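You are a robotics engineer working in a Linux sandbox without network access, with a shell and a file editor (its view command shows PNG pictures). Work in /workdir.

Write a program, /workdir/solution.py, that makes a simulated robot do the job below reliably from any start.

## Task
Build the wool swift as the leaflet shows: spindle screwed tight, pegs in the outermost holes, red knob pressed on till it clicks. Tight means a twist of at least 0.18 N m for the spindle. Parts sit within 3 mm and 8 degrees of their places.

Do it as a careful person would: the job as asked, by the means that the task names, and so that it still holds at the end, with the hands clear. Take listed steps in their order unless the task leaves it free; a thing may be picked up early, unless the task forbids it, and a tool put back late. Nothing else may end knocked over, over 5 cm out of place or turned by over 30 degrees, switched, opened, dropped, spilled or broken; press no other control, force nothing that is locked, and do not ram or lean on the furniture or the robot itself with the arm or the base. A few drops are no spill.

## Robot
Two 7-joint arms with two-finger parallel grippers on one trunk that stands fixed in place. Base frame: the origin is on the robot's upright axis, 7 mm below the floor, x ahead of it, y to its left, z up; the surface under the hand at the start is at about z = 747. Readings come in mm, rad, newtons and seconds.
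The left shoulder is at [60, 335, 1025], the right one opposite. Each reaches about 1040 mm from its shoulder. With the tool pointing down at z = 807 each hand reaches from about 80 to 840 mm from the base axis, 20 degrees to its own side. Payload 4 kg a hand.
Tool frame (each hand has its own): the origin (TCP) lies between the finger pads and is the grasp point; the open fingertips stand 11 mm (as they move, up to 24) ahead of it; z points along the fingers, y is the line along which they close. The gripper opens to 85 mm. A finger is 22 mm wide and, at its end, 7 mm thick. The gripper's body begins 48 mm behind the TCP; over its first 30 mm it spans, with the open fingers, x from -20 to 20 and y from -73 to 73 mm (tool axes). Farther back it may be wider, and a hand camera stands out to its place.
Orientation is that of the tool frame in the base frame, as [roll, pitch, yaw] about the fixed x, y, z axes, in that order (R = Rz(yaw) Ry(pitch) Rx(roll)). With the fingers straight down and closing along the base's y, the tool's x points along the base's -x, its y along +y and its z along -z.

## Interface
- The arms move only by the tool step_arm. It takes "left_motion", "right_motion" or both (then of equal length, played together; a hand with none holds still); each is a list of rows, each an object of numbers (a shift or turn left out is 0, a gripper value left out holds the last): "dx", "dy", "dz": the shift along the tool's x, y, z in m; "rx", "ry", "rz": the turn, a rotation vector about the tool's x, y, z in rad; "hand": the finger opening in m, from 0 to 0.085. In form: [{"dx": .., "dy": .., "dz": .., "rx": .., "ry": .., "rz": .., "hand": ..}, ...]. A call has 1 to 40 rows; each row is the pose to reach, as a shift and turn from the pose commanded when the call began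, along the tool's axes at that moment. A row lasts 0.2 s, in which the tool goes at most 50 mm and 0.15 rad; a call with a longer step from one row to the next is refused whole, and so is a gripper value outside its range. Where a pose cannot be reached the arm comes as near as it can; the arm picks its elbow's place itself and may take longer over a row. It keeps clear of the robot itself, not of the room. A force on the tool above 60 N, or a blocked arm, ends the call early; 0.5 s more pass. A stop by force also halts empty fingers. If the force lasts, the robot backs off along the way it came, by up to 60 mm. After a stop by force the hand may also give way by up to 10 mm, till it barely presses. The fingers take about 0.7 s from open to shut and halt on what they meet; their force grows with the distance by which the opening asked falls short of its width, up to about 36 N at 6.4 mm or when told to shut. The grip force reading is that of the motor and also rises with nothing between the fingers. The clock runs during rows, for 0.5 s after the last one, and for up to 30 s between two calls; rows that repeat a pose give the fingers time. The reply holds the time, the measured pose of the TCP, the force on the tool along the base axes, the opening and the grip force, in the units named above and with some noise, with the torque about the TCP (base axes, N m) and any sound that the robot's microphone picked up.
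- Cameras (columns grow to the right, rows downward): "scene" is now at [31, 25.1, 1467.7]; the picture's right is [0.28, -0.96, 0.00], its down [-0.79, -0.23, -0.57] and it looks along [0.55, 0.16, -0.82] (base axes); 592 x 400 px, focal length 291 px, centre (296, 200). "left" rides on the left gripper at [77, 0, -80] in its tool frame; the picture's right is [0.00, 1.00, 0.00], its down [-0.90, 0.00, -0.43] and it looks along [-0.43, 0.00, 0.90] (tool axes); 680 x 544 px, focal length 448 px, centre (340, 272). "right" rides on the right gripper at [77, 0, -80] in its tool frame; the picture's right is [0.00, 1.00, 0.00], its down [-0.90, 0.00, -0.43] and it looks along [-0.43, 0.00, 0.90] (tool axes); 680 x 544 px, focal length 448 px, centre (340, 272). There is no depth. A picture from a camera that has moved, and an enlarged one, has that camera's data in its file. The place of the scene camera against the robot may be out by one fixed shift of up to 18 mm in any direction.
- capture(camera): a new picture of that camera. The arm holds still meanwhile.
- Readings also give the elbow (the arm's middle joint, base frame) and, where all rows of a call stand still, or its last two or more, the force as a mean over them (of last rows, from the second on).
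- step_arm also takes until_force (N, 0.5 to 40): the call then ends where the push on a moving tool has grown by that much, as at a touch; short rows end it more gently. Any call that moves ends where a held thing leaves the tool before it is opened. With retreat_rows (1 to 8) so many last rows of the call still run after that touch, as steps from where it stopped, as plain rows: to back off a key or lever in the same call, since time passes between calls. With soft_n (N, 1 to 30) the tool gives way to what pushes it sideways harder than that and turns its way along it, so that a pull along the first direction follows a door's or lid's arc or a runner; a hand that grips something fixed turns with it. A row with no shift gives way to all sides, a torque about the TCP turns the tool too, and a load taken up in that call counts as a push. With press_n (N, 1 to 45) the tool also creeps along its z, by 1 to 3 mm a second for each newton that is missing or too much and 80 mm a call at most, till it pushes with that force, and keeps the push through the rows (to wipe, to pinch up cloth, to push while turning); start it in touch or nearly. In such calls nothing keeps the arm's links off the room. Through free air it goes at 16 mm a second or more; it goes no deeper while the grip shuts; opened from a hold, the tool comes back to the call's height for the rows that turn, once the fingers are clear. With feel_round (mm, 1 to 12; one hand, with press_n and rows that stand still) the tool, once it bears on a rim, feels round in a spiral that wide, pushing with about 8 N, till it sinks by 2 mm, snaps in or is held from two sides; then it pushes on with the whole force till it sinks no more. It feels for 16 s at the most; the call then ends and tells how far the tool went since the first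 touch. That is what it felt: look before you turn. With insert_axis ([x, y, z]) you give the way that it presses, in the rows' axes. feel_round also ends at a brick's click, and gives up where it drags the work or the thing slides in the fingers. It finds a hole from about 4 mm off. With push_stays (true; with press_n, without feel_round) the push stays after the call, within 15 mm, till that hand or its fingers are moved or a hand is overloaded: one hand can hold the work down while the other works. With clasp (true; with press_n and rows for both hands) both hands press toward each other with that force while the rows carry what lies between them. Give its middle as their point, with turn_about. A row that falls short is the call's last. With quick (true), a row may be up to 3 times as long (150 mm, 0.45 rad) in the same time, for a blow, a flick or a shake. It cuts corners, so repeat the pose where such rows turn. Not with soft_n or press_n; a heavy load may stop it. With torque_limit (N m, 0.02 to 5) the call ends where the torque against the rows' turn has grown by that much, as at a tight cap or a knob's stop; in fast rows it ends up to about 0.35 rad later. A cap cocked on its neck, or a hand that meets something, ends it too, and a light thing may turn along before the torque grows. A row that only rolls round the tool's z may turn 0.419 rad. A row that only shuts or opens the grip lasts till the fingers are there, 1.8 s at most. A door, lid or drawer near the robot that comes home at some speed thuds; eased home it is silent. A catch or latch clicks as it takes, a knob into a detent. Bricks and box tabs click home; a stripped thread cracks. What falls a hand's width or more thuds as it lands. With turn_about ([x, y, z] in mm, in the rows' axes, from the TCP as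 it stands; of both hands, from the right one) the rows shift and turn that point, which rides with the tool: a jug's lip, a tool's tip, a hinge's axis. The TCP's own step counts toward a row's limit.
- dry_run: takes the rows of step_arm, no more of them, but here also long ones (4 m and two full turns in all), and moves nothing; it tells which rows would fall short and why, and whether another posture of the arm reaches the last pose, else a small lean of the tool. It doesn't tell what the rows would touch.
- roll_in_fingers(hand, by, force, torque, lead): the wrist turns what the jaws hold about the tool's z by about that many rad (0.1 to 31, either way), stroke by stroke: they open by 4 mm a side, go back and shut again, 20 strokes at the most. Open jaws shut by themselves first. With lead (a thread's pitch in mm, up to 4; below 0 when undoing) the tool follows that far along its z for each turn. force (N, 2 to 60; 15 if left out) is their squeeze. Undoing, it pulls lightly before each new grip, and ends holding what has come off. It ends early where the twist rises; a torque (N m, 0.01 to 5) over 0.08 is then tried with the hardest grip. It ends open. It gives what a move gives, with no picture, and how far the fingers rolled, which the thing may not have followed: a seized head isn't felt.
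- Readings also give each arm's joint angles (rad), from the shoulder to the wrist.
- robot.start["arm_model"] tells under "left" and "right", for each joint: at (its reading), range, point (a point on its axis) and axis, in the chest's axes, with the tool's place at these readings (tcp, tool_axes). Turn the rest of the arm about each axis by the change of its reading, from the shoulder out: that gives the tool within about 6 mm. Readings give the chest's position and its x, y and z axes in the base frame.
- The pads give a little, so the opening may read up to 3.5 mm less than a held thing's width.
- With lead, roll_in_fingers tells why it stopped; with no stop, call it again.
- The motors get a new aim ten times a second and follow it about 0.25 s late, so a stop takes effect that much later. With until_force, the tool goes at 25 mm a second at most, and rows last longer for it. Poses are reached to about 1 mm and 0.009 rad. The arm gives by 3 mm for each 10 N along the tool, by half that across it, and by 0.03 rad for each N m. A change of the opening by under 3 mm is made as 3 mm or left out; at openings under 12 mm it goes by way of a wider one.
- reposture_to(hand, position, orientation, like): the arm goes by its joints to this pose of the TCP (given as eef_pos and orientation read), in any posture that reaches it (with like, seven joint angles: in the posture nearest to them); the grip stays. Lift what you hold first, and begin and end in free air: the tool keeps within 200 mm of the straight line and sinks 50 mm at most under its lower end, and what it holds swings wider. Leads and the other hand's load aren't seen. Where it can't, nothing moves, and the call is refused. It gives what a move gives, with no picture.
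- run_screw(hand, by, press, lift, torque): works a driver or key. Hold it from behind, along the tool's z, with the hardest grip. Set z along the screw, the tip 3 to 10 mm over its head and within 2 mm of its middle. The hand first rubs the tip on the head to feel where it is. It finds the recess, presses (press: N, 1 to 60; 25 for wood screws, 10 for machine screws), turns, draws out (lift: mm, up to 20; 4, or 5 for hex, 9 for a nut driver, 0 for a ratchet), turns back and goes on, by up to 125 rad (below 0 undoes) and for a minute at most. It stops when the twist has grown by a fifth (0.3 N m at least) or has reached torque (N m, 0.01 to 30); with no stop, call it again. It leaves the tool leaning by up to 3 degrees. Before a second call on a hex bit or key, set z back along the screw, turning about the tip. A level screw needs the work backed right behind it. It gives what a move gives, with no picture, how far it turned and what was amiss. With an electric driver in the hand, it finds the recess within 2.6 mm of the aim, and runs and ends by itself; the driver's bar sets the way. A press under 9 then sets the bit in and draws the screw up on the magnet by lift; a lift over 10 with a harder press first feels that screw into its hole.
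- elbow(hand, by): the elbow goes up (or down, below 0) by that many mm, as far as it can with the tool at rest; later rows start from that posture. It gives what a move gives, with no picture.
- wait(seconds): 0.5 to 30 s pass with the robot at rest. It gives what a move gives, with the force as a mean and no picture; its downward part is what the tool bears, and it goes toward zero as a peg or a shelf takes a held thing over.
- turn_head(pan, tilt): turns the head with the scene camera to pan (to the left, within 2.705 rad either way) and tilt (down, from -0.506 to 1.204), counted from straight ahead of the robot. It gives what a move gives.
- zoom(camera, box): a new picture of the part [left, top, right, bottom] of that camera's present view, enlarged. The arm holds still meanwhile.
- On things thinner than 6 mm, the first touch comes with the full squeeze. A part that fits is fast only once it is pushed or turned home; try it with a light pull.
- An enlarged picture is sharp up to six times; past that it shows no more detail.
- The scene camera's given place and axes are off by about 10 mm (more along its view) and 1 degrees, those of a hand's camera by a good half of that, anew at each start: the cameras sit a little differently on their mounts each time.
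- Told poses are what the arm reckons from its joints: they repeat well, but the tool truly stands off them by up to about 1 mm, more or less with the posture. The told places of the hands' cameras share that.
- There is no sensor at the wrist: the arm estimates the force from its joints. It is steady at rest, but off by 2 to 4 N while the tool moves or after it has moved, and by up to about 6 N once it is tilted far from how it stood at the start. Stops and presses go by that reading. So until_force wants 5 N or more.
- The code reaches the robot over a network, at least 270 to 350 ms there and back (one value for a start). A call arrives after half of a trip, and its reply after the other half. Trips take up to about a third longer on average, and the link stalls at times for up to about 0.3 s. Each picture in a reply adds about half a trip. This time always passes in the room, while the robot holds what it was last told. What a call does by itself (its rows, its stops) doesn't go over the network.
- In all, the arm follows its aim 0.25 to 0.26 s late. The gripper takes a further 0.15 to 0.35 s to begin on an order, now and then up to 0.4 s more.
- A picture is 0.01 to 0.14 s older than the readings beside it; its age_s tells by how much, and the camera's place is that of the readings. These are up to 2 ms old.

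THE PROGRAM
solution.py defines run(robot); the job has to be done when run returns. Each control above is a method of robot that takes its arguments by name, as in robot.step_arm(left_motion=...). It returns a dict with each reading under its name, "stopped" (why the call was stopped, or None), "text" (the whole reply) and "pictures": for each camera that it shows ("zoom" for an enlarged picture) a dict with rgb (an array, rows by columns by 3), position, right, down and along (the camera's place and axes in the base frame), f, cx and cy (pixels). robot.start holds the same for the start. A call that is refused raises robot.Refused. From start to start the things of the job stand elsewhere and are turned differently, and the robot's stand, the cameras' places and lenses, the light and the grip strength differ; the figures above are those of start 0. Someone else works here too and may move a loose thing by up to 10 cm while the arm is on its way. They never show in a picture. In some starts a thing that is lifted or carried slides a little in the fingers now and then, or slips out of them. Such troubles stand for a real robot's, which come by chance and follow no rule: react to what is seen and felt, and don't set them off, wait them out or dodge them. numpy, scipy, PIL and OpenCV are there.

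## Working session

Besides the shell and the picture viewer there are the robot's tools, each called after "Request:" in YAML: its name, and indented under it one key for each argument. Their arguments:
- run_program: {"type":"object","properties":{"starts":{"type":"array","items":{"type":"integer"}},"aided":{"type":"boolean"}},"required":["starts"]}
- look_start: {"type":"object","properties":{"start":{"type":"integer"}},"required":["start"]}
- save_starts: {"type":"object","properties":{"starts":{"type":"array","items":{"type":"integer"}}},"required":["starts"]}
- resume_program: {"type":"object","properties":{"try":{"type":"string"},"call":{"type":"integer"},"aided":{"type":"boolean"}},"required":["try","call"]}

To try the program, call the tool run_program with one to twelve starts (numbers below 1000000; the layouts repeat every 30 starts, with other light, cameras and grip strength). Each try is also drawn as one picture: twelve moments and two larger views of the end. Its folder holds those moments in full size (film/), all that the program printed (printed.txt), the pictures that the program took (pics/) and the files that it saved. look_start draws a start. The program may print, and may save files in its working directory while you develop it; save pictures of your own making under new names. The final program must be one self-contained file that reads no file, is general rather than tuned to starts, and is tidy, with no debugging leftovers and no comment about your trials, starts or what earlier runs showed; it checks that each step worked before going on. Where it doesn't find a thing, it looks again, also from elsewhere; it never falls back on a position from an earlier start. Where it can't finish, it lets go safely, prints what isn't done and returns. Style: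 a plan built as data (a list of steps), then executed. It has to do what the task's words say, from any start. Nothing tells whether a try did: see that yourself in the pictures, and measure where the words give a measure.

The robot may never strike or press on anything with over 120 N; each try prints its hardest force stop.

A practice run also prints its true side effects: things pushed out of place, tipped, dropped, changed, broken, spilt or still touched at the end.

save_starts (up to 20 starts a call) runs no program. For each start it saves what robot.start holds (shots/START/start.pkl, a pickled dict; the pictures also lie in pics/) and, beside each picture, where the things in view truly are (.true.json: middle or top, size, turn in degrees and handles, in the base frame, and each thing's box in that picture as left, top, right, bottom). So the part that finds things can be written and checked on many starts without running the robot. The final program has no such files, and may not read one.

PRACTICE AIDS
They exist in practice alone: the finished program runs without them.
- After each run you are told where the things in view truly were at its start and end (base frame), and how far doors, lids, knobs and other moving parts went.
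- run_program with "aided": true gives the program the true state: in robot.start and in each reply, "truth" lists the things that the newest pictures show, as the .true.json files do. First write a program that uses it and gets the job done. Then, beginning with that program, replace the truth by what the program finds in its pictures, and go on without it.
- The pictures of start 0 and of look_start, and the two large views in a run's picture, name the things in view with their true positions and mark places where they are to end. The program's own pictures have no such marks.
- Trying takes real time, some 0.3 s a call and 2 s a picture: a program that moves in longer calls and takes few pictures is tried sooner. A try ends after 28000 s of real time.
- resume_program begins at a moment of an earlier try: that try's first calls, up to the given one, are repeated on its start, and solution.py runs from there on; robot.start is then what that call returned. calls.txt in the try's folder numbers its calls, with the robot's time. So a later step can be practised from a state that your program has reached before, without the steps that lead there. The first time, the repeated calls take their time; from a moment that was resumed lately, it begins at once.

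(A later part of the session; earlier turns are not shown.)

```bash
cd /workdir && cat src/e_bench.py src/f_handling.py
```

```text
# ---------------------------------------------------------------- looking and moving among the parts

USUAL_POSTURE = [-0.4, 0.35, 0.0, 1.55, 0.0, 1.25, 2.0]
WALL_ROOM = 105.0       # how far the wrist may pass the table's left edge, beside which there is a wall


def first(option):
    return option[0]


def cheapest(options, what):
    """The option of least cost among (cost, ...) tuples, without the cost."""
    cost, *option = min(options, key=first, default=(np.inf,))
    if cost == np.inf:
        raise NoWay(f"there is no way to {what}")
    return option


class Bench:
    """What is known of the table and the parts, and how the hands get about without touching them."""

    def __init__(self, robot):
        self.sounds = []
        self.hands = self.left, self.right = [Hand(robot, side, self.sounds) for side in ("left", "right")]
        self.left.partner, self.right.partner = self.right, self.left
        self.parts = {name: Part(name, shape) for name, shape in KIT.items()}
        self.table = None
        self.head_error = Pose()
        self.last_views = deque(maxlen=2)
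        self.setbacks = 0           # how often the present step has failed

    def whim(self):
        """A random cost, so that a step that keeps failing is not tried the same way each time."""
        return random.random() * np.clip(self.setbacks - 1, 0, 2)

    def idle_hands(self, *parts):
        """The hands that hold nothing, or only one of these parts."""
        return [hand for hand in self.hands if not hand.is_shut or hand.load in parts]

    def others(self, *parts):
        return [other for other in self.parts.values() if other.place and other not in parts]

    def obstacles(self, *parts, above=-np.inf):
        """Points on everything that stands on the table, but for these parts."""
        points = np.vstack([self.table.clutter, *(other.skin for other in self.others(*parts))])
        return points[points[:, 2] > above]

    def covers(self, part=None, margin=1.0):
        """What may hide the part's outline: things before it, and things of much the same colour behind it."""
        def depth(other):
            return np.inf if part and unlikeness(other.shape.tint[0], part.shape.tint) < 1.5 else 1

        return [*(Cover(other.pose, grown(other.shape.boxes, margin), depth(other)) for other in self.others(part)),
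                *(Cover(hand.pose, grown(hand_boxes(hand.gap), 2)) for hand in self.hands if hand.holds_work)]

    def is_aloft(self, pose, gap):
        """Whether a hand at this pose keeps off the wall and, but for its fingertips, off the table."""
        corners, wrist = box_corners(hand_boxes(gap)), pose.advanced(-WRIST_LINK).p
        return ((pose @ corners[corners[:, 2] < 0])[:, 2].min() > self.table.height + 5
                and wrist[1] < max(np.interp(wrist[0], *self.table.left_edge) + WALL_ROOM, self.left.rest.p[1] + 20))

    def is_free(self, hand, pose, points, at_a_pinch=False):
        """Whether the hand and its load can be at this pose with room to spare."""
        room = hand.clearance(pose, hand.gap, points)
        if hand.load:
            corners = hand.load.shape.corners
            box = np.array([(corners.min(0), corners.max(0))])
            room = box_distance((pose @ hand.load.place).inv @ points, box).min(initial=room)
        return (room > 6 if at_a_pinch else room > 12 and hand.reaches(pose)) and self.is_aloft(pose, hand.gap)

    def travel(self, hand, goal):
        """Goes to the goal, if need be by way of rest; the other hand makes room first, unless it holds the work."""
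        if not hand.partner.holds_work:
            self.park(hand.partner)
        if not hand.is_wound_up:
            with suppress(Stuck):
                return self.fly(hand, goal)
        self.park(hand)
        self.fly(hand, goal)

    def routes(self, hand, goal):
        """Lists of poses to pass between going up and coming down: the lowest first, then those by a detour."""
        start = hand.pose
        for height in np.arange(min(start.p[2], goal.p[2]), self.table.height + 420, 20):
            yield [pose.raised(max(0, height - pose.p[2])) for pose in (start, goal)]
        stops = [pointing_down((x, y * hand.sign, self.table.height + up), heading)
                 for up in (200, 280) for x, y in ((480, 250), (420, 60), (480, 450)) for heading in range(0, 360, 45)]
        for stop, (first_lift, last_lift) in itertools.product(stops, itertools.product((0, 60, 130), repeat=2)):
            if hand.strain(stop) < 1.5:
                yield [start.raised(first_lift), stop, goal.raised(last_lift)]

    def fly(self, hand, goal):
        """Goes up no farther than needed, across, and down to the goal; with a load it goes gently."""
        points, step = self.obstacles(hand.load), 15 if hand.load else 40
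        for at_a_pinch, route in ((each, route) for each in (False, True) for route in self.routes(hand, goal)):
            legs = list(itertools.pairwise(route))
            poses = itertools.chain(route, (pose for leg in legs for pose in hand.way(*leg, 15)))
            if all(self.is_free(hand, pose, points, at_a_pinch) for pose in poses):
                path = [pose for leg in [(hand.pose, route[0]), *legs] for pose in hand.way(*leg, step)]
                hand.follow(path + blend(route[-1], goal, min(step, 30)) + [goal])
                hand.raise_elbow()
                return hand.settle(goal, 2)
        raise NoWay(f"there is no free way for the {hand.side} hand")

    def park(self, hand):
        """Goes aside, out of the head's view, and there takes up the arm's usual posture."""
        if norm(hand.pose.p - hand.rest.p) > 20:
            self.fly(hand, hand.rest) if self.table else hand.move(hand.rest)
        if hand.is_wound_up:
            hand.call("reposture_to", hand=hand.side, position=hand.rest.p.tolist(), like=USUAL_POSTURE,
                      orientation=Rotation.from_matrix(hand.rest.R).as_euler("xyz").tolist())

    def view_of(self, point, distance, leans=(15, 30, 45, 60), hands=None, dislike=lambda eye: 0):
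        """A picture of the point from a hand's camera, which stays short of it if it is too far away."""
        points, hands = self.obstacles(), hands or [hand for hand in self.hands if not hand.holds_work]
        options = []
        for hand, heading, lean, short in itertools.product(hands, ANY_HEADING, leans, (0, 50, 110)):
            pose = pointing_down((-short, 0, 0), heading, lean)
            pose = pose.shifted(point - pose.R @ (hand.mount @ (0, -0.17 * distance, distance)))
            cost = (hand.strain(pose) + abs(lean - leans[0]) / 30 + dislike(pose @ hand.mount) + 5 * bool(hand.load)
                    + (norm(pose.p - hand.pose.p) + abs(wrap(heading - hand.pose.heading))) / 400 + short / 35)
            options.append((cost + self.whim(), hand, pose))
        free = (option for option in sorted(options, key=first) if self.is_free(*option[1:], points))
        hand, pose = cheapest(itertools.islice(free, 1), "look there")
        self.travel(hand, pose)
        if not hand.load:
            hand.grip(85)
        self.last_views.append(hand.look())
        return self.last_views[-1]

    def overviews(self):
        """Enlarged pictures of the whole table from the head."""
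        for hand in self.hands:
            self.park(hand)
        self.left.call("turn_head", pan=0.05, tilt=0.9)
        whole = View(self.left.ask("capture", camera="scene")["pictures"]["scene"])
        size = np.round(whole.size / 2)
        views = []
        for x, y in ((590, 0), (590, 380), (590, -380), (370, 270), (370, -270)):
            corner = np.clip(np.round(whole.project((x, y, ROUGH_TABLE_HEIGHT)) - size / 2), 0, whole.size - size)
            box = [int(k) for k in (*corner, *(corner + size))]
            views.append(View(self.left.ask("zoom", camera="scene", box=box)["pictures"]["zoom"]))
        for view in views:
            view.eye, view.table_tint = self.head_error @ view.eye, views[0].greenest_tint()
        return views

    def sightings(self, part, views):
        """Spots where the head's pictures seem to show a loose part, the likeliest first."""
        matches = [match for view in views
                   for match in search(part, view, self.table, self.table.bounds, self.covers(part, 4))]
        spots = []
        for match in sorted(matches, key=lambda match: -match.support):
            spot = match.pose @ part.shape.middle
            if match.support > 0.4 and all(norm(spot - other) > 40 for other in spots):
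                spots.append(spot)
        return spots[:4]

    def check(self, part, view, slack=None, frame=None, needed=STILL_THERE, moves=None, margin=0.15):
        """Whether the view shows the part where it should be, or better by the margin after one of the moves;
        if so, its place is brought up to date."""
        shape, covers = part.shape, self.covers(part)
        guess = part.pose if part.carrier else self.table.settled(shape, part.pose)
        if slack is None and not shape.is_round:
            slack = (4, 4, 0.5, 0, 0, 4)
        elif slack is None and guess.tilt > 30:
            slack = (3, 3, 0.5, 4, 0, 8)
        elif slack is None and shape is PEG:
            # It may lean in its hole, and its lower half mirrors the block too well to be seen.
            slack, frame = (1, 1, 0.5, 5, 5, 0), Pose(p=(0, 0, 8))
            covers.append(Cover(guess, np.array([[(-60, -60, 49), (60, 60, 50)]])))
        slack = np.array(slack or (3, 3, 0.5, 0, 0, 0))
        match = fit(shape, guess, [view], 0.4 * slack, covers, frame)
        if match.support + margin < 1:
            moves = moves or [Pose(p=shift) for shift in nearby(slack)]
            moved = best_match(fit(shape, guess @ move, [view], slack, covers, frame) for move in moves)
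            if moved.support > max(0.65, match.support + margin * (match.support >= needed)):
                match = moved
        if match.support >= needed:
            part.put(match.pose, part.carrier)
        return match.support >= needed

    def examine(self, part, point):
        """Whether close looks from two sides find the part at or near the point."""
        shape, covers = part.shape, self.covers(part, 2.5)
        distance = 280 if shape.is_round else 350
        view = self.view_of(point, distance)
        if part.place and part.skin[:, 2].min() < self.table.height + 4 and self.check(part, view, needed=0.85):
            return True
        sightings = search(part, view, self.table, (point - 320, point + 320), covers)[:6]
        if sightings and sightings[0].support > 0.4 and norm((sightings[0].pose @ shape.middle - point)[:2]) > 60:
            point = sightings[0].pose @ shape.middle
        elif not (sightings or part.place):
            return False
        views = [view, self.view_of(point, distance, dislike=lambda eye: abs(norm(eye.p - view.eye.p) - 150) / 30)]
        match = triangulate(shape, [sighting.pose for sighting in sightings], views, covers)
        if part.place:
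            # It may have dropped straight down, into a hole or onto a pin.
            fallen = [part.pose.raised(-drop) for drop in np.arange(0, part.pose.p[2] - self.table.height, 10)]
            match = best_match([match, *(fit(shape, p, views[1:], (1.5, 1.5, 5, 3, 3, 3), covers) for p in fallen)])
        if match.support >= FOUND:
            # Both its ends look alike, but what it carries would be looked for at the wrong one.
            is_reversed = part.place and not shape.is_round and match.pose.x @ part.pose.x < 0
            part.put(match.pose.spun(180) if is_reversed else match.pose)
        return match.support >= FOUND

    def find(self, part, views=None):
        """Looks for a part where it was, then from the head, then all over the table from close by."""
        def spots():
            if part.place:
                yield np.r_[part.middle[:2], self.table.height + 20]
            yield from self.sightings(part, views or self.overviews())
            grid = np.array([(x, y, self.table.height) for y in range(-500, 700, 220) for x in (350, 550, 750)])
            yield from grid[self.table.bears(grid)]

        for spot in spots():
            with suppress(NoWay):
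                if self.examine(part, spot):
                    return spot
        raise Trouble(f"the {part.name} is nowhere to be seen")

    def survey(self):
        """Finds the table and the parts, and puts the head's camera right by what the hands see."""
        views = self.overviews()
        self.table = Table(views, ROUGH_TABLE_HEIGHT)
        for part in self.parts.values():
            part.put(None)
        for hand in self.hands:
            for x in (480, 540):
                self.view_of(np.array([x, 100 * hand.sign, self.table.height]), 350, (30, 15), [hand])
        large = [part for part in self.parts.values() if not part.shape.is_round]
        shifts, heights = [], []
        for part in large:
            spot = self.find(part, views)
            shifts.append(part.middle - spot)
            heights += [fit(part.shape, level(part.pose.p, part.pose.heading), [view], (5, 5, 8, 0, 0, 2)).pose.p[2]
                        for view in self.last_views]
        self.table.height = np.median(heights)
        for part in large:
            part.put(level((*part.middle[:2], self.table.height), part.pose.heading))
        self.head_error = camera_error(views, large[:4], np.median(shifts, 0)) @ self.head_error
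        for name, place in PLACES_ON_BLOCK.items():
            self.parts[name].place, self.parts[name].carrier = Pose(p=place), self.parts["block"]
        self.check_block(either_way=True)
        views = self.overviews()
        self.find(self.parts["spindle"], views)
        self.table = Table(views, self.table.height, self.covers(margin=22))

    def check_block(self, either_way=False):
        """Looks at what stands on the block, which also tells which way round that lies."""
        block = self.parts["block"]
        riders = [part for part in self.parts.values() if part.carrier is block]
        view = self.view_of(block.middle, 330)
        self.check(block, view)
        if either_way:
            ways = block.pose, block.pose.spun(180)
            block.put(max(ways, key=lambda pose: sum(
                fit(part.shape, pose @ part.place, [view], (3, 3, 1, 1, 1, 0)).support for part in riders)))
        for part in [part for part in riders if not self.check(part, view)]:
            if not self.check(part, self.view_of(part.middle, 280, dislike=lambda eye: eye.z @ view.eye.z * 5)):
                part.put(part.pose)
                self.find(part)


# ---------------------------------------------------------------- picking and placing

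def grips(shape, pose):
    """The ways to take hold of a part that lies so: (cost, the tool's pose in the part's frame)."""
    if shape.is_round:
        rest, (height, width, bite) = Pose(), shape.pinch
    else:
        rest = max(map(shape.resting, QUARTERS), key=lambda rest: (pose @ rest.inv).z[2])
        _, width, height = np.ptp(rest @ shape.corners, axis=0) / (1, 1, 2)
        bite = min(height - 2, 7)
    floor, tip = (pose @ shape.corners)[:, 2].min(), fingertip(width)
    if not shape.is_round:
        ways = [((back - 35) / 40 + lean / 30, back, heading, lean)
                for back in (35, 55, 75) for heading in (0, 180) for lean in (0, 20, 35)]
    elif pose.tilt < 30:
        ways = [(abs(lean) / 10, 0, heading, lean) for heading in ANY_HEADING for lean in (0, 25, -20)]
    else:
        ways = [(abs(lean - 45) / 30, 0, bearing(pose.R[2]) + heading, side * lean) for heading in (0, 180)
                for side in (1, -1) for lean in (36, 45, 54, 70, 90, 110, 135)]
        ways += [(3, 0, heading, side * 135) for heading in ANY_HEADING for side in (1, -1) if pose.tilt > 150]
    for cost, back, heading, lean in ways:
        grip = rest.inv @ pointing_down(height * UP - back * towards(heading), heading, lean).advanced(bite - tip)
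        tool = pose @ grip
        if tool.z[2] < -0.55 and (abs(tool.y[2]) < 0.2 or lean == 0):
            sunk = floor + 1.5 + 4.3 - (tool @ [(6.7, 0, tip - 4.3), (-6.7, 0, tip - 4.3)])[:, 2].min()
            yield cost + 2 * max(0, -tool.x[2] - 0.3), grip.advanced(max(0, sunk) / tool.z[2])


class Handler(Bench):
    """Takes parts up and puts them down."""

    def access(self, hand, tool, width, points):
        """What it costs to come straight down to this pose round something so wide, and the opening to use."""
        strain = hand.strain(tool, tool.raised(60)) + self.whim()
        if strain == np.inf or not self.is_aloft(tool, width):
            return np.inf, None
        options = []
        for play in (22, 14, 8):
            room = min(hand.clearance(tool.raised(lift), width + play, points) for lift in (0, 25, 60))
            options.append((strain + 8 / play + (12 / room if room > 2.5 else np.inf), width + play))
        return min(options)

    def points_about(self, part, pose):
        """The obstacles that stand higher than the part's underside at this pose."""
        return self.obstacles(part, above=(pose @ part.shape.corners)[:, 2].min() + 4)

    def best_goal(self, hand, part, grip, goals):
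        """The cost and the number of the goal that suits this grip best."""
        strains = [hand.strain(goal @ grip) for goal in goals]
        best = np.inf, 0
        for k in np.argsort(strains):
            if strains[k] + 0.8 >= best[0]:
                break
            points = self.points_about(part, goals[k])
            best = min(best, (self.access(hand, goals[k] @ grip, part.shape.width(grip), points)[0], k))
        return best

    def transfers(self, part, pose, goals):
        """The ways to take a part from this pose to one of the goals: (cost, hand, grip, opening)."""
        points = self.points_about(part, pose)
        picks = []
        for (cost, grip), hand in itertools.product(grips(part.shape, pose), self.idle_hands(part)):
            effort, gap = self.access(hand, pose @ grip, part.shape.width(grip), points)
            picks.append((cost + effort, hand, grip, gap))
        best = np.inf
        for cost, hand, grip, gap in sorted(picks, key=first):
            if cost + 1 >= best:
                break
            cost += self.best_goal(hand, part, grip, goals)[0]
            best = min(best, cost)
            yield cost, hand, grip, gap

    def close_on(self, hand, tool, width):
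        """Comes straight down to the pose and shuts the fingers on something so wide."""
        hand.settle(tool.raised(hand.pose.p[2] - tool.p[2]), 0.6)
        if hand.lower(tool.p[2], 8, 4) > 3:
            raise Trouble(f"the {hand.side} fingers met something on their way down")
        hand.settle(tool, 0.5)
        hand.grasp(width)

    def pick(self, part, goals):
        """Takes a part up so that it can be put at one of the goals; gives the hand."""
        hand, grip, gap = cheapest(self.transfers(part, part.pose, goals), f"take the {part.name}")
        self.travel(hand, (part.pose @ grip).raised(70))
        hand.grip(85 if part.shape is not PEG else gap)
        if not self.check(part, hand.look()):
            raise Trouble(f"the {part.name} is not where it was")
        tool = part.pose @ grip
        effort, gap = self.access(hand, tool, part.shape.width(grip), self.points_about(part, part.pose))
        if effort == np.inf:
            raise Trouble(f"the {part.name} cannot be taken as planned")
        hand.grip(gap)
        self.close_on(hand, tool, part.shape.width(grip))
        hand.load, part.place, part.carrier = part, grip.inv, hand
        hand.move(hand.pose.shifted(30 * (part.pose.z if part.pose.tilt < 30 else UP)), 8)
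        return hand

    def check_load(self, hand, view):
        """Whether it is seen how the load sits in the fingers, in which it may have slid or swung."""
        part = hand.load
        if hand.gap < part.held_width - 8:
            raise Trouble(f"the {part.name} has left the fingers")
        grip, along = part.place.inv, UP if part.shape.is_round else towards(0)
        across, length = unit(np.cross(along, grip.y)), part.shape.size @ along
        pinch = Pose(np.column_stack([along, np.cross(across, along), across]), grip @ (0, 0, 12))
        slides = sorted(np.arange(-(length // 21) - 1, length // 21 + 2) * 6, key=abs)
        moves = [Pose(p=side * across) @ pinch.nudged((0, 0, 0, 0, swung, 0)) @ pinch.inv @ Pose(p=slide * along)
                 for side, swung in ((0, 0), (5, 0), (-5, 0), (0, 0.15), (0, -0.15)) for slide in slides]
        return self.check(part, view, (3, 0.9, 2.4, 1, 3, 0.5), pinch, moves=moves, margin=0.3)

    def let_go(self, hand, play=14):
        """Opens the fingers a little and lifts them off."""
        if hand.load:
            hand.load.put(hand.load.pose)
            hand.load = None
        hand.grip(min(85, hand.gap + play))
        hand.move(hand.pose.raised(np.clip(self.table.height + 225 - hand.pose.p[2], 0, 75)), 15)

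    def lay_down(self, hand, goals):
        """Puts the load on the table at the handiest of the goals."""
        part = hand.load
        goal = goals[cheapest([self.best_goal(hand, part, part.place.inv, goals)], f"put the {part.name} down")[0]]
        self.travel(hand, (goal @ part.place.inv).raised(35))
        self.check_load(hand, hand.look())
        tool = goal @ part.place.inv
        hand.settle(tool.raised(25), 1)
        if hand.lower(tool.p[2] - 0.5, 8, 2) > 10:
            raise Trouble(f"something lies under the {part.name}")
        self.let_go(hand)
        part.put(goal)
        if not self.check(part, hand.look(), needed=0.8):
            self.find(part)

    def resting_places(self, part, *keep_off):
        """Poses on the table, in easy reach, with the most room about them: a few for each heading."""
        rolls = part.shape.rests[:2] if part.shape.is_round else [90 * round(bearing(part.pose.R[2, :0:-1]) / 90)]
        anything, places = KDTree(np.vstack([self.obstacles(part), *keep_off])[:, :2]), []
        grid = np.array([(x, y, self.table.height) for x in range(400, 700, 30) for y in range(-360, 481, 30)])
        grid = grid[self.table.bears(grid, 90)]
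        for rest, heading in itertools.product(map(part.shape.resting, rolls), range(0, 360, 45)):
            points = grid[:, None] + level((0, 0, 0), heading) @ rest @ part.shape.skin[::5]
            room = anything.query(points[..., :2])[0].min(1) * self.table.bears(points).all(1)
            for _ in range(4):
                spot = grid[np.argmax(room)]
                places += [level(spot, heading) @ rest] * int(room.max() > 20)
                room[norm(grid - spot) < 100] = 0
        return places

    def lay_ready(self, part, goals, *keep_off):
        """Lays a part down in a free place, turned so that it is easily taken to one of the goals."""
        stops = self.resting_places(part, *keep_off)
        costs = [min((way[0] for way in self.transfers(part, stop, goals)), default=np.inf) for stop in stops]
        for extra in (1, 3, np.inf):
            handy = [stop for stop, cost in zip(stops, costs) if cost < min(costs) + extra]
            with suppress(NoWay):
                hand = part.carrier if part.carrier in self.hands else self.pick(part, handy)
                return self.lay_down(hand, handy)
        if not any(hand.is_shut for hand in self.hands):
            self.push_free(part)
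        raise NoWay(f"the {part.name} could not be taken where it lay")

    def shoves(self, part, points):
        """The ways in which a part can slide to a roomier spot: (cost, direction, length)."""
        solid, flat = KDTree(points), KDTree(points[:, :2])
        for way, length in itertools.product(towards(part.pose.heading + np.arange(0, 360, 30)), (40, 80, 120)):
            gaps = [solid.query(part.skin + gone * way)[0].min() for gone in spaced(0, length)]
            goal = part.middle + length * way
            before, after = flat.query([part.middle[:2], goal[:2]])[0]
            if min(gaps) > min(gaps[0] - 2, 5) and after > before + 10 and self.table.bears(goal, 60):
                yield 400 / min(after, 70) + length / 60, way, length

    def push_free(self, part):
        """Shoves a part, with the shut fingertips, out of a spot where the fingers cannot get round it."""
        points, floor = self.points_about(part, part.pose), part.skin[:, 2].min()
        everything = np.vstack([points, part.skin])
        stances = [pointing_down((0, 0, 0), side, lean).spun(spin).R
                   for side in range(0, 360, 30) for lean in (15, 35, 55) for spin in QUARTERS]

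        def is_clear(a, b, near):
            return all(self.left.clearance(pose, 0, near) > 2 for pose in [a, *blend(a, b, 15)])

        def options():
            for cost, way, length in sorted(self.shoves(part, points), key=first)[:10]:
                line = part.middle - np.outer(range(0, 300, 3), way)
                gaps = box_distance(part.pose.inv @ line, part.shape.boxes)
                for R, back, aside in itertools.product(stances, (16, 30), (0, 5, -5)):
                    tip = np.r_[line[gaps > back][0, :2], floor + 2 + 8 * abs(R[2, :2]).sum()]
                    start = Pose(R, tip + aside * np.cross(way, UP)).advanced(-fingertip(0))
                    above, end = start.advanced(-80), start.shifted((length + 8) * way)
                    if self.is_aloft(start, 0) and is_clear(start, above, everything) and is_clear(start, end, points):
                        for hand in self.hands:
                            effort = hand.strain(above, start, end) + abs(aside) / 5 + back / 30 + self.whim()
                            yield cost + effort, hand, above, start, end

        hand, above, start, end = cheapest(options(), f"get at the {part.name}")
        hand.grip(20)
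        self.travel(hand, above.advanced(-30))
        hand.grip(0)
        hand.follow(blend(hand.pose, start, 4) + blend(start, end, 3), until_force=10)
        hand.move(hand.pose.advanced(-110), 10)
        hand.grip(20)
        part.put(part.pose.shifted(end.p - start.p))

    def hand_over(self, bar):
        """Rights a bar that has fallen over, by passing it from one hand to the other."""
        roll = 45 * round(bar.pose.tilt / 90)
        offers = [level((470, y, self.table.height + up), heading) @ bar.shape.resting(side * roll) for side in (1, -1)
                  for y in (-40, 80) for up in (90, 140, 200) for heading in (0, 30, 150, 180, 210, 330)]
        giver = bar.carrier if bar.carrier in self.hands else self.pick(bar, offers)
        taker, points, held = giver.partner, self.obstacles(bar), bar.place.inv

        def options():
            for offer, (cost, grip) in itertools.product(offers, grips(bar.shape, Pose())):
                given, taken = offer @ held, offer @ grip
                if abs(grip.p[0] - held.p[0]) > 85 and taker.crowding(taken, given) < 0.92:
                    cost += giver.strain(given) + taker.strain(taken, taken.advanced(-70)) + offer.p[2] / 100
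                    if cost < np.inf and self.is_free(giver, given, points) and self.is_free(taker, taken, points):
                        yield cost, given, grip

        given, grip = cheapest(options(), f"turn the {bar.name} over")
        self.travel(giver, given)
        self.check_load(giver, giver.look())
        taker.grip(60)
        self.fly(taker, (bar.pose @ grip).advanced(-70))
        taker.move(bar.pose @ grip, 6)
        taker.grasp(bar.shape.width(grip))
        giver.load, taker.load, bar.place, bar.carrier = None, bar, grip.inv, taker
        giver.grip(60)
        giver.move(giver.pose.advanced(-80), 15)

    def take(self, part, goals):
        """Gets a part into a hand, ready for one of the goals; one that lies awkwardly is first laid down anew."""
        if not part.shape.is_round and part.pose.tilt > 40:
            self.hand_over(part)
        if part.carrier not in self.hands:
            with suppress(NoWay):
                return self.pick(part, goals)
        elif self.best_goal(part.carrier, part, part.place.inv, goals)[0] < np.inf:
            return part.carrier
        self.lay_ready(part, goals)
        return self.pick(part, goals)

    def push_down(self, point, force):
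        """Presses on a point with the shut fingertips."""
        points = self.obstacles(above=point[2] + 4)
        tools = [pointing_down(point + fingertip(0) * UP, heading) for heading in ANY_HEADING]
        hand, tool = cheapest([(hand.strain(tool.raised(40)) + 12 / max(hand.clearance(tool, 0, points), 0.1),
                                hand, tool) for hand in self.idle_hands() for tool in tools], "press there")
        self.travel(hand, tool.raised(25))
        hand.grip(0)
        hand.settle(tool.raised(10), 0.6)
        with hand.partner.standing_firm():
            hand.lower(tool.p[2] - 1, 6, 1.5, tries=1)
        hand.press(force, 3)
        hand.move(tool.raised(40), 8)
        hand.grip(85)
```

```bash
cd /workdir && cat src/g_build.py
```

```text
# ---------------------------------------------------------------- building

CROSS = np.array([r * towards(heading) for heading in (0, 180, 90, 270) for r in (0, 35, 70, 100, 130)])
SWEEP = 280.0           # the radius kept free for the turning arms
THREAD = 4.5            # how far the spindle screws down
PITCH = 1.0
TIGHT = 0.3             # N m


@dataclass
class Joint:
    """How a part sits on its carrier: how high, at which headings, and how far it goes down from the first touch."""
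    carriers: list
    height: float
    headings: tuple
    depth: float
    force: float = 7.0
    offsets: tuple = (0.0,)


JOINTS = {
    "foot": Joint(["base"], 0, (90, 270), 18),
    "spindle": Joint(["base"], 9.5, ANY_HEADING, 8.5, force=6),
    "washer": Joint(["base"], 58, ANY_HEADING, 36),
    "lower arm": Joint(["base"], 67, ANY_HEADING, 27),
    "upper arm": Joint(["lower arm"], 0, (90, 270), 19),
    "knob": Joint(["lower arm"], 18.5, ANY_HEADING, 8.5),
    **dict.fromkeys(PEGS, Joint(["lower arm", "upper arm"], 2, ANY_HEADING, 14, 9, (OUTER_HOLE, -OUTER_HOLE))),
}
MATES = {"base": "foot", "lower arm": "upper arm"}


class Builder(Handler):
    """The steps of the leaflet."""

    def __init__(self, robot):
        super().__init__(robot)
        self.base, self.lower_arm = self.parts["base"], self.parts["lower arm"]
        self.fitted_pegs = []

    def foot_holds(self, foot, points):
        """The ways to hold the end of a foot, leaning away from the other hand: (cost, hand, grip, opening)."""
        for hand, outward, lean in itertools.product(self.hands, (0, 180), (-30, -40, -50, 52)):
            grip = pointing_down(112 * towards(outward) + 13 * UP, outward + 180 * (lean > 0), lean)
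            grip = grip.advanced(5 - fingertip(30))
            crowding = hand.crowding(foot @ grip, pointing_down(foot.p + 100 * UP, foot.heading + outward + 180))
            if hand.sign * towards(foot.heading + outward)[1] > 0.2 and crowding < 0.95:
                effort, gap = self.access(hand, foot @ grip, 30, points)
                yield effort + 2 * crowding ** 4, hand, grip, gap

    def arm_ends(self, stand):
        """Headings between two feet where the left hand may hold an arm, with the right one's strain at its far end."""
        for end in stand.heading + 45 + QUARTERS:
            hole = stand.p - OUTER_HOLE * towards(end)
            if abs(wrap(end - 90)) < 62:
                yield min(self.right.strain(*(pointing_down(hole + up * UP, 0) for up in (130, 240))), 5), end

    def choose_site(self):
        """Where the base is to lie, so that the swift turns freely in easy reach, and what lies in the way."""
        loose = [self.parts[name] for name in ("foot", "lower arm", "upper arm", "spindle")]
        fixed, points = self.obstacles(self.base, *loose), self.obstacles(self.base, loose[0], loose[-1])
        sites = [level((x, y, self.table.height), heading)
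                 for x in range(380, 700, 15) for y in range(-150, 300, 15) for heading in range(0, 180, 15)]
        feet = np.array([site @ CROSS for site in sites])

        def nearness(these, those, wanted=75):
            return (np.maximum(0, wanted - KDTree(those[:, :2]).query(these[..., :2])[0].min(1)) / 25) ** 3

        hindrance = np.array([nearness(feet[:, :10] if part.shape is FOOT else feet, part.skin) for part in loose])
        costs = (norm((feet[:, 0, :2] - (490, 50)) / 150) ** 2 + np.minimum(hindrance, 1.5).sum(0)
                 + nearness(feet, fixed) + 4 * nearness(feet[:, :1], fixed[fixed[:, 2] > feet[0, 0, 2] + 55], SWEEP)
                 + ~self.table.bears(feet, 40).all(1) + np.where(self.table.bears(feet, 20).all(1), 0, np.inf))
        best, = cheapest([(costs[k] + hold[0] + min(self.arm_ends(sites[k]))[0]
                           + self.right.strain(pointing_down(sites[k].p + 170 * UP, 30)), k)
                          for k in np.argsort(costs)[:200] for heading in (0, 90)
                          for hold in self.foot_holds(sites[k].spun(heading), points)], "stand the swift")
        return sites[best], [part for part, cost in zip(loose, hindrance[:, best]) if cost > 1.5]

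    def lay_base(self):
        site, in_the_way = self.choose_site()
        for part in in_the_way:
            self.lay_ready(part, [site.raised(40).spun(heading) for heading in ANY_HEADING], site @ CROSS)
        goals = [site, site.spun(180)]
        self.lay_down(self.take(self.base, goals), goals)
        if norm(self.base.pose.p - site.p) > 12:
            raise Trouble("the base did not stay where it was put")

    def check_bars(self, bars, view):
        """Looks for a bar of the swift, or for two crossed ones; each may turn by itself, but all share one hub."""
        for bar in bars:
            hub = bar.pose.p
            if not self.check(bar, view, (4 if len(bars) == 1 else 3, 4, 1, 0, 2 if "arm" in bar.name else 0, 4)):
                return False
            if bar.carrier:
                seen = bar.pose
                self.base.put(self.base.pose.shifted(seen.p - hub))
                bar.put(seen, bar.carrier)
        return True

    def bars_at(self, seat):
        """The bar that carries a seat, and the one that crosses it there."""
        mate = self.parts.get(MATES.get(seat.carrier.name))
        return [seat.carrier, mate] if seat.shape is not PEG and mate.carrier is seat.carrier else [seat.carrier]

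    def seats(self, name):
        """The places where a part belongs, each as a part that sits there."""
        joint = JOINTS[name]
        return [Part(name, KIT[name], level((offset, 0, joint.height), heading), self.parts[carrier])
                for carrier in joint.carriers for offset in joint.offsets for heading in joint.headings]

    def misfit(self, part):
        """How far a part is off the nearest of its seats, sideways and upwards, and that seat."""
        marks = [(0, 0, 0), (0, 0, 25) if part.shape.is_round else (25, 0, 0)]
        return min(((norm(off[:, :2]).mean(), off[0, 2], seat) for seat in self.seats(part.name)
                    for off in [seat.pose.inv @ part.pose @ marks - marks]), key=first)

    def is_on(self, part):
        """Whether a part is on its seat, though perhaps not right down; if so, it moves with its carrier from now."""
        aside, proud, seat = self.misfit(part)
        if part.carrier in self.hands or aside > 4 or not -8 < proud < JOINTS[part.name].depth - 3:
            return False
        part.put(part.pose, seat.carrier)
        return True

    def mount(self, name, seats=None):
        """Takes a part to the handiest of its seats and leaves it there."""
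        part, seats = self.parts[name], seats or self.seats(name)
        if not self.is_on(part):
            goals = [seat.pose for seat in seats]
            hand = self.take(part, goals)
            seat = seats[cheapest([self.best_goal(hand, part, part.place.inv, goals)], f"fit the {name}")[0]]
            self.insert(hand, seat, JOINTS[name])
            self.let_go(hand)
            part.put(seat.pose, seat.carrier)

    def lookouts(self, hand, tool, seat):
        """Poses near the tool's from which the camera looks down on the load and its seat, side by side."""
        part, points, covers = hand.load, self.obstacles(hand.load), self.covers(hand.load)
        bars, marks = np.vstack([bar.skin for bar in self.bars_at(seat)]), [part.shape.skin, *part.shape.rims[:1]]

        def cost(pose):
            view, load = hand.view_from(pose), pose @ part.place
            return (norm((pose.p - tool.p) / (300, 300, 60)) + min(hand.strain(pose), 5) / 10 + self.whim() / 3
                    + max(0, angle_between(view.eye.p - seat.pose.p, UP) - 50) / 15
                    - 3 * view.share_shown(bars, seat.pose.p, [Cover(load, grown(part.shape.boxes, 3))])
                    - 2 * sum(view.share_shown(load @ each, load.p, covers) for each in marks))

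        lean = np.arctan2(tool.x[2], -tool.z[2])
        steep = tool.nudged((0, 0, 0, 0, np.clip(lean, -0.2, 0.7) - lean, 0))
        poses = [steep.shifted(aside * towards(heading) + up * UP)
                 for aside in (25, 55, 90, 130) for heading in range(0, 360, 30) for up in (0, 30, 80)]
        best = []
        for pose in sorted((pose for pose in poses if self.is_free(hand, pose, points)), key=cost):
            if all(norm(pose.p - other.p) > 45 for other in best):
                best.append(pose)
        if not best:
            raise NoWay(f"there is no way to see the seat of the {part.name}")
        return best[:3]

    def feel_tip(self, hand, seat, eye):
        """Touches a peg on the arm beside its hole, as one picture tells poorly how far it has slid in the fingers."""
        peg, arm = hand.load, seat.carrier
        spot = Pose(seat.pose.R, arm.pose @ (0.9 * seat.place.p[0], 0, arm.shape.size[2]))
        ray, tool = peg.pose.p - eye.p, spot @ peg.place.inv
        self.fly(hand, tool.raised(20))
        with hand.partner.standing_firm():
            hand.lower(tool.p[2] - 15, 6, 1.5, tries=2)
        peg.put(peg.pose.shifted((tool.p[2] - hand.pose.p[2]) / ray[2] * ray), hand)
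        hand.move(hand.pose.raised(16), 8)

    def insert(self, hand, seat, joint):
        """Lines the load up over its seat by eye, and lowers it there by feel."""
        part, gripped = hand.load, hand.load.place

        def tool(lift):
            return (seat.pose @ part.place.inv).raised(lift)

        def goes_down():
            with hand.partner.standing_firm():
                hand.lower(tool(-4.5).p[2], joint.force, 1.5, tries=1 if hand.partner.holds_work else 4)
            return hand.pose.p[2] < tool(min(joint.depth / 2, 6.5)).p[2]

        for lookout in self.lookouts(hand, tool(joint.depth + 20), seat):
            self.travel(hand, lookout)
            view = hand.look()
            if (self.check_load(hand, view) or part.shape.is_round) and self.check_bars(self.bars_at(seat), view):
                break
        else:
            raise Trouble(f"the {part.name} and its seat are not seen where they should be")
        if part.shape is PEG and norm(part.place.p - gripped.p) > 3 and view.eye.z[2] < -0.8:
            self.feel_tip(hand, seat, view.eye)
        self.fly(hand, tool(joint.depth + 16))
        hand.settle(tool(joint.depth + 5))
        if not goes_down():
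            hand.move(hand.pose.raised(5), 3)
            with hand.partner.standing_firm():
                hand.press(8, 1, feel_round=5)
            if not goes_down():
                raise Trouble(f"the {part.name} did not go down")

    def measure(self, part):
        """How far a fitted part stands proud of its seat, by a slanting look at it and its carrier."""
        _, proud, seat = self.misfit(part)
        aslant = (seat.carrier if part.shape.is_round else part).pose.heading + 45
        view = self.view_of(part.middle, 240 if part.shape.is_round else 320, (-30, -20, -10, 0),
                            dislike=lambda eye: abs(wrap(eye.heading - aslant, 90)) / 15)
        part.put(part.pose)
        if self.check_bars(self.bars_at(seat), view):
            part.put(level(seat.pose.p + proud * UP, part.pose.heading), seat.carrier)
            slack = (0.6, 0.6, 5, 3, 3, 0) if part.shape.is_round else (0.6, 0.6, 5, 0.5, 3, 4)
            if self.check(part, view, slack, Pose(), STILL_THERE if part.shape.is_round else 0.7):
                return self.misfit(part)[1]
        part.put(part.pose)
        raise Trouble(f"the {part.name} is not seen in its place")

    def fit_part(self, name, seats=None):
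        """Puts a part on, looks whether it is right down, and presses on it till it is."""
        self.mount(name, seats)
        part = self.parts[name]
        for allowed, force in ((1.5, 10), (1.8, 16), (2.2, 28), (3, None)):
            if self.measure(part) < allowed:
                part.place = level(self.misfit(part)[2].place.p, part.place.heading)
                return
            if force:
                spot = 0 if part.shape in (PEG, FOOT) else 19
                self.push_down(part.pose @ (spot, 0, part.shape.size[2]), force)
        part.put(part.pose)
        raise Trouble(f"the {name} stands proud")

    def hold(self, hand, bar, grip, gap):
        """Takes hold of a bar that is to stay on the swift."""
        self.travel(hand, (bar.pose @ grip).raised(90))
        hand.grip(85)
        if not self.check_bars([bar], hand.look()):
            raise Trouble(f"the {bar.name} is not where it was")
        hand.grip(gap)
        self.close_on(hand, bar.pose @ grip, bar.shape.width(grip))

    def screw_in_spindle(self):
        """One hand holds a foot while the other turns the spindle till it is tight."""
        spindle = self.parts["spindle"]
        self.mount("spindle")
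        points = self.obstacles()
        holder, grip, gap, foot = cheapest([(*hold, foot) for foot in (self.base, self.parts["foot"])
                                            for hold in self.foot_holds(foot.pose, points)], "hold the base")
        self.hold(holder, foot, grip, gap)
        driver, seat = holder.partner, self.seats("spindle")[0]
        grip, = cheapest([(driver.strain(seat.pose @ grip) + cost, grip) for cost, grip in grips(SPINDLE, seat.pose)],
                         "turn the spindle")
        self.travel(driver, (seat.pose @ grip).raised(90))
        driver.grip(85)
        if not self.check_bars(self.bars_at(seat), driver.look()):
            raise Trouble("the base is not where it was")
        driver.grip(60)
        self.close_on(driver, (seat.pose @ grip).raised(-1), SPINDLE.pinch[1])
        rolled = 0
        for _ in range(4):
            reply = driver.call("roll_in_fingers", hand=driver.side, by=18, force=15, torque=TIGHT, lead=PITCH)
            rolled += abs(reply["fingers rolled"])
            if reply["stopped"]:
                break
        for hand in (driver, holder):
            self.let_go(hand)
        spindle.put(seat.pose.raised(-THREAD), self.base)
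        is_down = rolled / (2 * np.pi) * PITCH > THREAD - 1.5 or self.measure(spindle) < 2 - THREAD
        if not (is_down and "rose to the torque" in reply["text"]):
            raise Trouble("the spindle is not tight")
        spindle.put(seat.pose.raised(-THREAD), self.base)

    def fit_lower_arm(self):
        """It goes on pointing so that the upper arm can still be lifted off the table."""
        seats = self.seats("lower arm")
        waiting = KDTree(self.parts["upper arm"].skin[:, :2])
        room = [min(120, waiting.query(seat.skin[:, :2])[0].min()) for seat in seats]
        self.fit_part("lower arm", [seat for seat, gap in zip(seats, room) if gap > max(room) - 10])

    def knob_is_fast(self):
        """Whether it has been heard to click, and not to pop off again since."""
        return ["pop", *(sound for sound in self.sounds if sound in ("click", "snap", "pop"))][-1] != "pop"

    def click_on_knob(self):
        knob = self.parts["knob"]
        if not self.is_on(knob):
            self.sounds.clear()
            self.mount("knob")
        for force in (35, 45):
            if not self.knob_is_fast():
                self.measure(knob)
                self.push_down(knob.pose @ (0, 0, 22), force)
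        if not self.knob_is_fast():
            raise Trouble("the knob did not click")

    def turn_arms(self, holes, empty):
        """The left hand takes the arm opposite an empty hole, brings it to its own side, midway between two feet,
        and keeps hold of it. Gives that hole."""
        hand, arms = self.left, self.lower_arm

        def options():
            points = self.obstacles(above=arms.pose.p[2])
            ends = self.arm_ends(self.base.pose)
            for hole, (strain, end), radius, flip in itertools.product(holes, ends, (135, 85), (0, 180)):
                grip = pointing_down((-radius * np.sign(hole.place.p[0]), 0, fingertip(30) - 2), flip)
                angle, arm = wrap(end - bearing(arms.pose.p - hole.pose.p)), hole.carrier.pose
                if hole in empty or abs(angle) > 45:
                    effort, gap = self.access(hand, arm @ grip, 30, points)
                    effort += hand.strain(*(arm.spun(a) @ grip for a in spaced(0, angle))) + 3 * strain + 200 / radius
                    yield effort + abs(angle) / 60 + 100 * (hole not in empty), hole, grip, gap, end

        for _ in range(3):
            hole, grip, gap, end = cheapest(options(), "hold an arm")
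            self.hold(hand, hole.carrier, grip, gap)
            hub, angle = level(arms.pose.p), wrap(end - bearing(arms.pose.p - hole.pose.p))
            turns = [hub.spun(a) @ hub.inv for a in np.linspace(0, angle, int(abs(angle) / 4) + 2)]
            hand.follow([each @ hand.pose for each in turns + turns[-1:]])
            arms.put(turns[-1] @ arms.pose, self.base)
            if hole in empty:
                return hole
            self.let_go(hand)
        raise Trouble("no empty hole could be brought round")

    def fit_peg(self):
        """The right hand pushes the handiest peg in while the left holds the other end of that arm."""
        waiting = [self.parts[name] for name in PEGS if name not in self.fitted_pegs]
        peg = min(waiting, key=lambda peg: (peg.carrier in (None, self.parts["block"]), peg.pose.tilt > 30))
        seats = self.seats(peg.name)
        holes = seats[::len(ANY_HEADING)]
        if not self.is_on(peg):
            taken = np.array([self.parts[name].pose.p for name in PEGS if name != peg.name])
            empty = [hole for hole in holes if norm(taken - hole.pose.p).min() > 20]
        else:
            empty = [hole for hole in holes if norm(peg.pose.p - hole.pose.p) < 20]
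        hole = self.turn_arms(holes, empty)
        seats = [seat for seat in seats if norm(seat.pose.p - hole.pose.p) < 1]
        try:
            self.fit_part(peg.name, seats)
        except NoWay:
            self.let_go(self.left)
            self.lay_ready(peg, [seat.pose for seat in seats])
            raise
        self.let_go(self.left)
        self.fitted_pegs.append(peg.name)

    def free_hands(self, keep_load=False):
        """Lets go of what is only held or has slipped away, and lays down what is carried unless it is to be kept."""
        for hand in self.hands:
            hand.call("wait", seconds=0.5)
            if hand.load and hand.gap > 3 and hand.pose.p[2] < self.table.height + 200:
                with suppress(Stuck):
                    hand.move(hand.pose.raised(45), 10)
        for hand in self.hands:
            if hand.is_shut and not (hand.load and hand.gap > 3):
                self.let_go(hand)
        for hand in self.hands:
            if hand.load and not keep_load:
                self.lay_down(hand, self.resting_places(hand.load))

    def stand_clear(self):
        self.free_hands()
        for hand in self.hands:
            self.park(hand)

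    def give_up(self):
        """Stands clear as best it can; a load that cannot be laid aside is lowered where it is."""
        with suppress(Trouble):
            return self.stand_clear()
        for hand in self.hands:
            with suppress(Trouble):
                if hand.load:
                    hand.lower(hand.pose.p[2] + self.table.height - hand.load.skin[:, 2].min(), 8, 3)
            with suppress(Trouble):
                if hand.is_shut:
                    self.let_go(hand)
                self.park(hand)

    def take_stock(self):
        """After trouble: frees the hands and finds everything anew, first what was lost in mid-air."""
        with suppress(NoWay):
            self.free_hands(keep_load=self.setbacks % 2)
        loose = [part for part in self.others() if not part.carrier]
        for part in sorted(loose, key=lambda part: -part.skin[:, 2].min()):
            self.find(part)
        for part in loose:
            if part.name in JOINTS:
                self.is_on(part)
        self.check_block()


PLAN = [
    ("find the parts", Builder.survey),
    ("lay the base where there is room", Builder.lay_base),
    ("cross the foot over the base", Builder.fit_part, "foot"),
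    ("screw the spindle in tight", Builder.screw_in_spindle),
    ("put the washer on", Builder.fit_part, "washer"),
    ("put the lower arm on", Builder.fit_lower_arm),
    ("cross the upper arm over it", Builder.fit_part, "upper arm"),
    ("press the knob on till it clicks", Builder.click_on_knob),
    *[(f"push {name} into an outermost hole", Builder.fit_peg) for name in PEGS],
    ("press the knob on again if it has popped off", Builder.click_on_knob),
    ("stand clear", Builder.stand_clear),
]
ATTEMPTS = 8


def carry_out(builder, title, step, *arguments):
    for attempt in range(ATTEMPTS):
        builder.setbacks = attempt
        try:
            if attempt and step is not Builder.survey:
                builder.take_stock()
            step(builder, *arguments)
            return True
        except Trouble as trouble:
            print(f"{title}: {trouble}")
    return False


def run(robot):
    builder = Builder(robot)
    for number, entry in enumerate(PLAN):
        if not carry_out(builder, *entry):
            print("Not done:", "; ".join(title for title, *_ in PLAN[number:]))
            builder.give_up()
            return
    print("The swift is built.")
```

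```bash
cd /workdir && cat dev/tb.sh dev/tr.sh; W=170 sh dev/tb.sh 039_start24 8 4 | head -80
```

```text
#!/bin/sh
# tb.sh RUNDIR BEFORE AFTER : the lines round each trouble
grep -v -E "elbo|wait| short [-0-9]" /workdir/runs/$1/trace.txt | grep -B${2:-3} -A${3:-3} -E "TROUBLE|Traceback" | sed -e 's/  */ /g' -e 's/\[ /[/g' -e 's/; the commanded pose.*//' -e "s/{'until_force': \([0-9.]*\)}/u\1/" -e 's/hand out of reach, approached as far as the arm can//' | cut -c1-${W:-190}
#!/bin/sh
# tr.sh RUNDIR FROMPATTERN [extra exclude]
awk "/$2/{f=1} f" /workdir/runs/$1/trace.txt | grep -v -E "elbo|wait|short${3:+|$3}" | sed -e 's/  */ /g' -e 's/\[ /[/g' -e 's/; the commanded pose now.*got//' -e "s/{'until_force': \([0-9.]*\)}/u\1/" | cut -c1-${W:-200}
153 347 STEP lay the base where there is room cpu 75
153 347 site [455. 90. 746.3] h150.0 t0.0 [] table 746.3 [7, 7] [-7.8 -3.8 -4.5]
153 347 pick base
156 360 see base ok 0.99 [562.5 55.9 746.3] h80.0 t0.0 d [-1.5 0.2 -0. ] [0. 0. -0.] ERR [0.5 -0.1 0.3]
159 368 step l [568.4, 89.9, 770.9] F [-0.2, -0.4, -0.7] g 52.5 u8 
160 370 step l [568.6, 89.8, 771.4] F [-0.2, -0.2, 0.2] g 30.0 
161 372 picked left [568.5 89.9 801.4] h-100.0 t0.3 twist -84/-74
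162 377 FAULT drop base [483.4 78. 780. ] h133.3 t0.1
163 380 TROUBLE injected slip
173 397 examine base [483.4 78. 766.3] True [483.3 78.3 747.7] h132.6 t1.1 ERR [-0.5 -1.7 1.7] yaw 133 tilt 0
175 408 see spindle ok 1.00 [358.1 -180.7 765.2] h161.1 t89.8 d [1. -0.2 -0.4] [0. -0. 0.4] ERR [0.5 0.4 0. ]
175 408 examine spindle [371.8 -138.5 766.3] True [358.1 -180.7 765.2] h161.1 t89.8 ERR [0.5 0.4 0. ] yaw 160 tilt 90
178 413 see lower arm ok 0.97 [573.5 349.6 746.3] h173.9 t0.0 d [0.9 -0.4 0. ] [0. 0. -0.1] ERR [-0.5 -0.4 0.3]
--
210 477 STEP cross the foot over the base cpu 101
210 477 pick foot
214 484 see foot ok 1.00 [574.2 259.4 746.3] h165.4 t0.0 d [-0. 0.1 -0. ] [0. 0. -0.1] ERR [0.2 0.4 0.3]
217 491 step l [521.4, 273.0, 771.8] F [0.3, 1.8, 0.6] g 52.2 u8 
218 494 step l [521.4, 273.0, 772.1] F [0.5, 1.8, 0.6] g 30.0 
219 495 picked left [521.1 273.5 801.9] h-14.4 t0.1 twist -17/-7
219 495 insert foot
220 500 FAULT drop foot [498.9 172.2 779.1] h122.5 t0.2
221 503 TROUBLE injected slip
231 521 examine foot [498.8 172. 766.3] True [497.6 172.8 749.2] h122.5 t1.2 ERR [-0.2 -0.1 3.2] yaw -57 tilt 0
234 527 see spindle ok 1.00 [358.5 -180.9 765.2] h161.1 t89.8 d [0.4 -0.2 -0.1] [0.1 -0. -0. ] ERR [0.9 0.2 0. ]
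234 527 examine spindle [372.5 -138.6 766.3] True [358.5 -180.9 765.2] h161.1 t89.8 ERR [0.9 0.2 0. ] yaw 160 tilt 90
237 533 see lower arm ok 0.99 [574. 349.5 746.3] h173.8 t0.0 d [0.5 -0.1 -0. ] [0. 0. -0.] ERR [-0. -0.5 0.3]
--
275 619 STEP screw the spindle in tight cpu 109
275 619 pick spindle
279 630 see spindle ok 0.98 [357.4 -181.1 765. ] h160.5 t89.9 d [-1.1 -0.1 -0.2] [0.2 -0.1 -0.5] ERR [0.3 -0.1 0. ]
282 638 step l [374.7, -133.6, 774.9] F [0.0, 1.2, -1.8] g 60.3 u8 
283 639 step l [374.8, -133.6, 775.4] F [0.1, 1.0, -1.6] g 38.1 
284 641 picked left [374.7 -133.3 805.5] h-109.7 t36.1 twist -117/-124
284 641 insert spindle
285 643 FAULT drop spindle [357. -180.6 808.4] h160.5 t89.9
286 646 TROUBLE injected slip
296 661 examine spindle [372. -138.7 766.3] True [361.8 -161.3 765.6] h163.4 t89.2 ERR [-0.5 0.3 1.2] yaw 163 tilt 90
299 667 see lower arm ok 1.00 [574.1 349.4 746.3] h173.9 t0.0 d [0.2 -0.1 -0. ] [0. 0. 0.] ERR [0.1 -0.6 0.3]
299 667 examine lower arm [574. 349.5 766.3] True [574.1 349.4 746.3] h173.9 t0.0 ERR [0.1 -0.6 0.3] yaw -6 tilt 0
302 673 see block ok 1.00 [592. -238.1 746.3] h-101.2 t0.0 d [-0.2 0.1 0. ] [0. 0. -0.] ERR [-1. -0.1 -2.7]
--
314 697 see peg 1 ok 0.90 [525. -190.1 752.3] h-101.2 t0.9 d [0. 0. 0.] [-0. 0. 0.] ERR [-0.2 -0.6 0.3]
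314 697 see peg 2 ok 0.96 [574.1 -199.8 752.3] h-101.2 t0.5 d [0. -0. 0.] [-0.1 -0.1 0. ] ERR [-0.5 -0.6 0.3]
314 697 see peg 3 ok 0.92 [623.2 -209.5 752.3] h-101.2 t0.3 d [-0.1 -0. 0. ] [-0.4 0.4 -0. ] ERR [-0.9 -0.3 0.3]
314 697 see peg 4 ok 0.84 [672.3 -219.3 752.3] h-101.2 t0.8 d [-0. -0. 0.] [-0. 0. -0.] ERR [-1.3 0.3 0.3]
314 697 pick spindle
319 708 see spindle ok 0.99 [361.7 -161.7 764.5] h163.2 t89.2 d [-0.1 -0.4 -1.1] [0.1 -0. -0.2] ERR [-0.4 -0.1 0.2]
322 716 step l [377.1, -114.2, 775.0] F [0.6, 0.7, -1.5] g 59.9 u8 
324 719 step l [375.9, -113.2, 775.6] F [0.7, 0.5, -0.5] g 0.0 
324 719 TROUBLE the left fingers did not close on the part
332 733 see lower arm ok 0.99 [574.2 349.5 746.3] h173.8 t0.0 d [0.1 0.1 0. ] [0. 0. -0.] ERR [0.2 -0.5 0.3]
332 733 examine lower arm [574.1 349.4 766.3] True [574.2 349.5 746.3] h173.8 t0.0 ERR [0.2 -0.5 0.3] yaw -6 tilt 0
336 740 see block ok 1.00 [592. -238.3 746.3] h-101.2 t0.0 d [-0.1 -0.3 0. ] [0. 0. 0.] ERR [-1. -0.3 -2.7]
336 740 examine block [592. -238. 766.3] True [592. -238.3 746.3] h-101.2 t0.0 ERR [-1. -0.3 -2.7] yaw -101 tilt 0
--
351 774 pick spindle
354 780 see spindle ok 0.96 [449.3 -159.1 764.7] h-26.1 t89.2 d [1.1 1.3 -1.3] [0.4 -0.2 -0.2] ERR [-0.2 1. 0.3]
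357 788 step r [426.4, -205.4, 774.4] F [0.3, 2.0, -0.1] g 60.3 u8 
358 790 step r [426.3, -205.4, 774.6] F [0.4, 2.0, -0.2] g 38.1 
359 792 picked right [425.6 -205.4 804.6] h-116.3 t44.2 twist -1/-1
359 792 insert spindle
361 809 step r [387.4, -31.0, 905.3] F [-1.4, -1.0, -0.5] g 38.1 ['right : row 30 (row 30: joint 5, 7 at its end (1 is at the shoulder); short by 6.0 mm and 0.07 rad)']
362 810 step r [387.4, -30.8, 905.4] F [-1.3, -1.0, -0.5] g 38.1 ['right : row 1 (row 1: joint 5, 7 at its end (1 is at the shoulder); short by 3.0 mm and 0.017 rad)']
365 820 TROUBLE reposture_to was refused: it found no way there; nothing moved
375 839 step r [459.1, -509.7, 901.0] F [1.1, 1.3, -0.6] g 38.1 u8 
376 847 step r [459.6, -509.0, 791.7] F [1.8, 1.9, -1.4] g 38.1 u8 
381 870 repo r [460.3, -509.7, 1017.0] F [1.4, 0.9, -0.5] g 52.5 {'hand': 'right', 'position': [460.0, -510.0, 1017.0], 'like': [-0.4, 0.35, 0.0, 1.55, 0.0, 1.25, 2.0], '
381 870 END cpu 117
```

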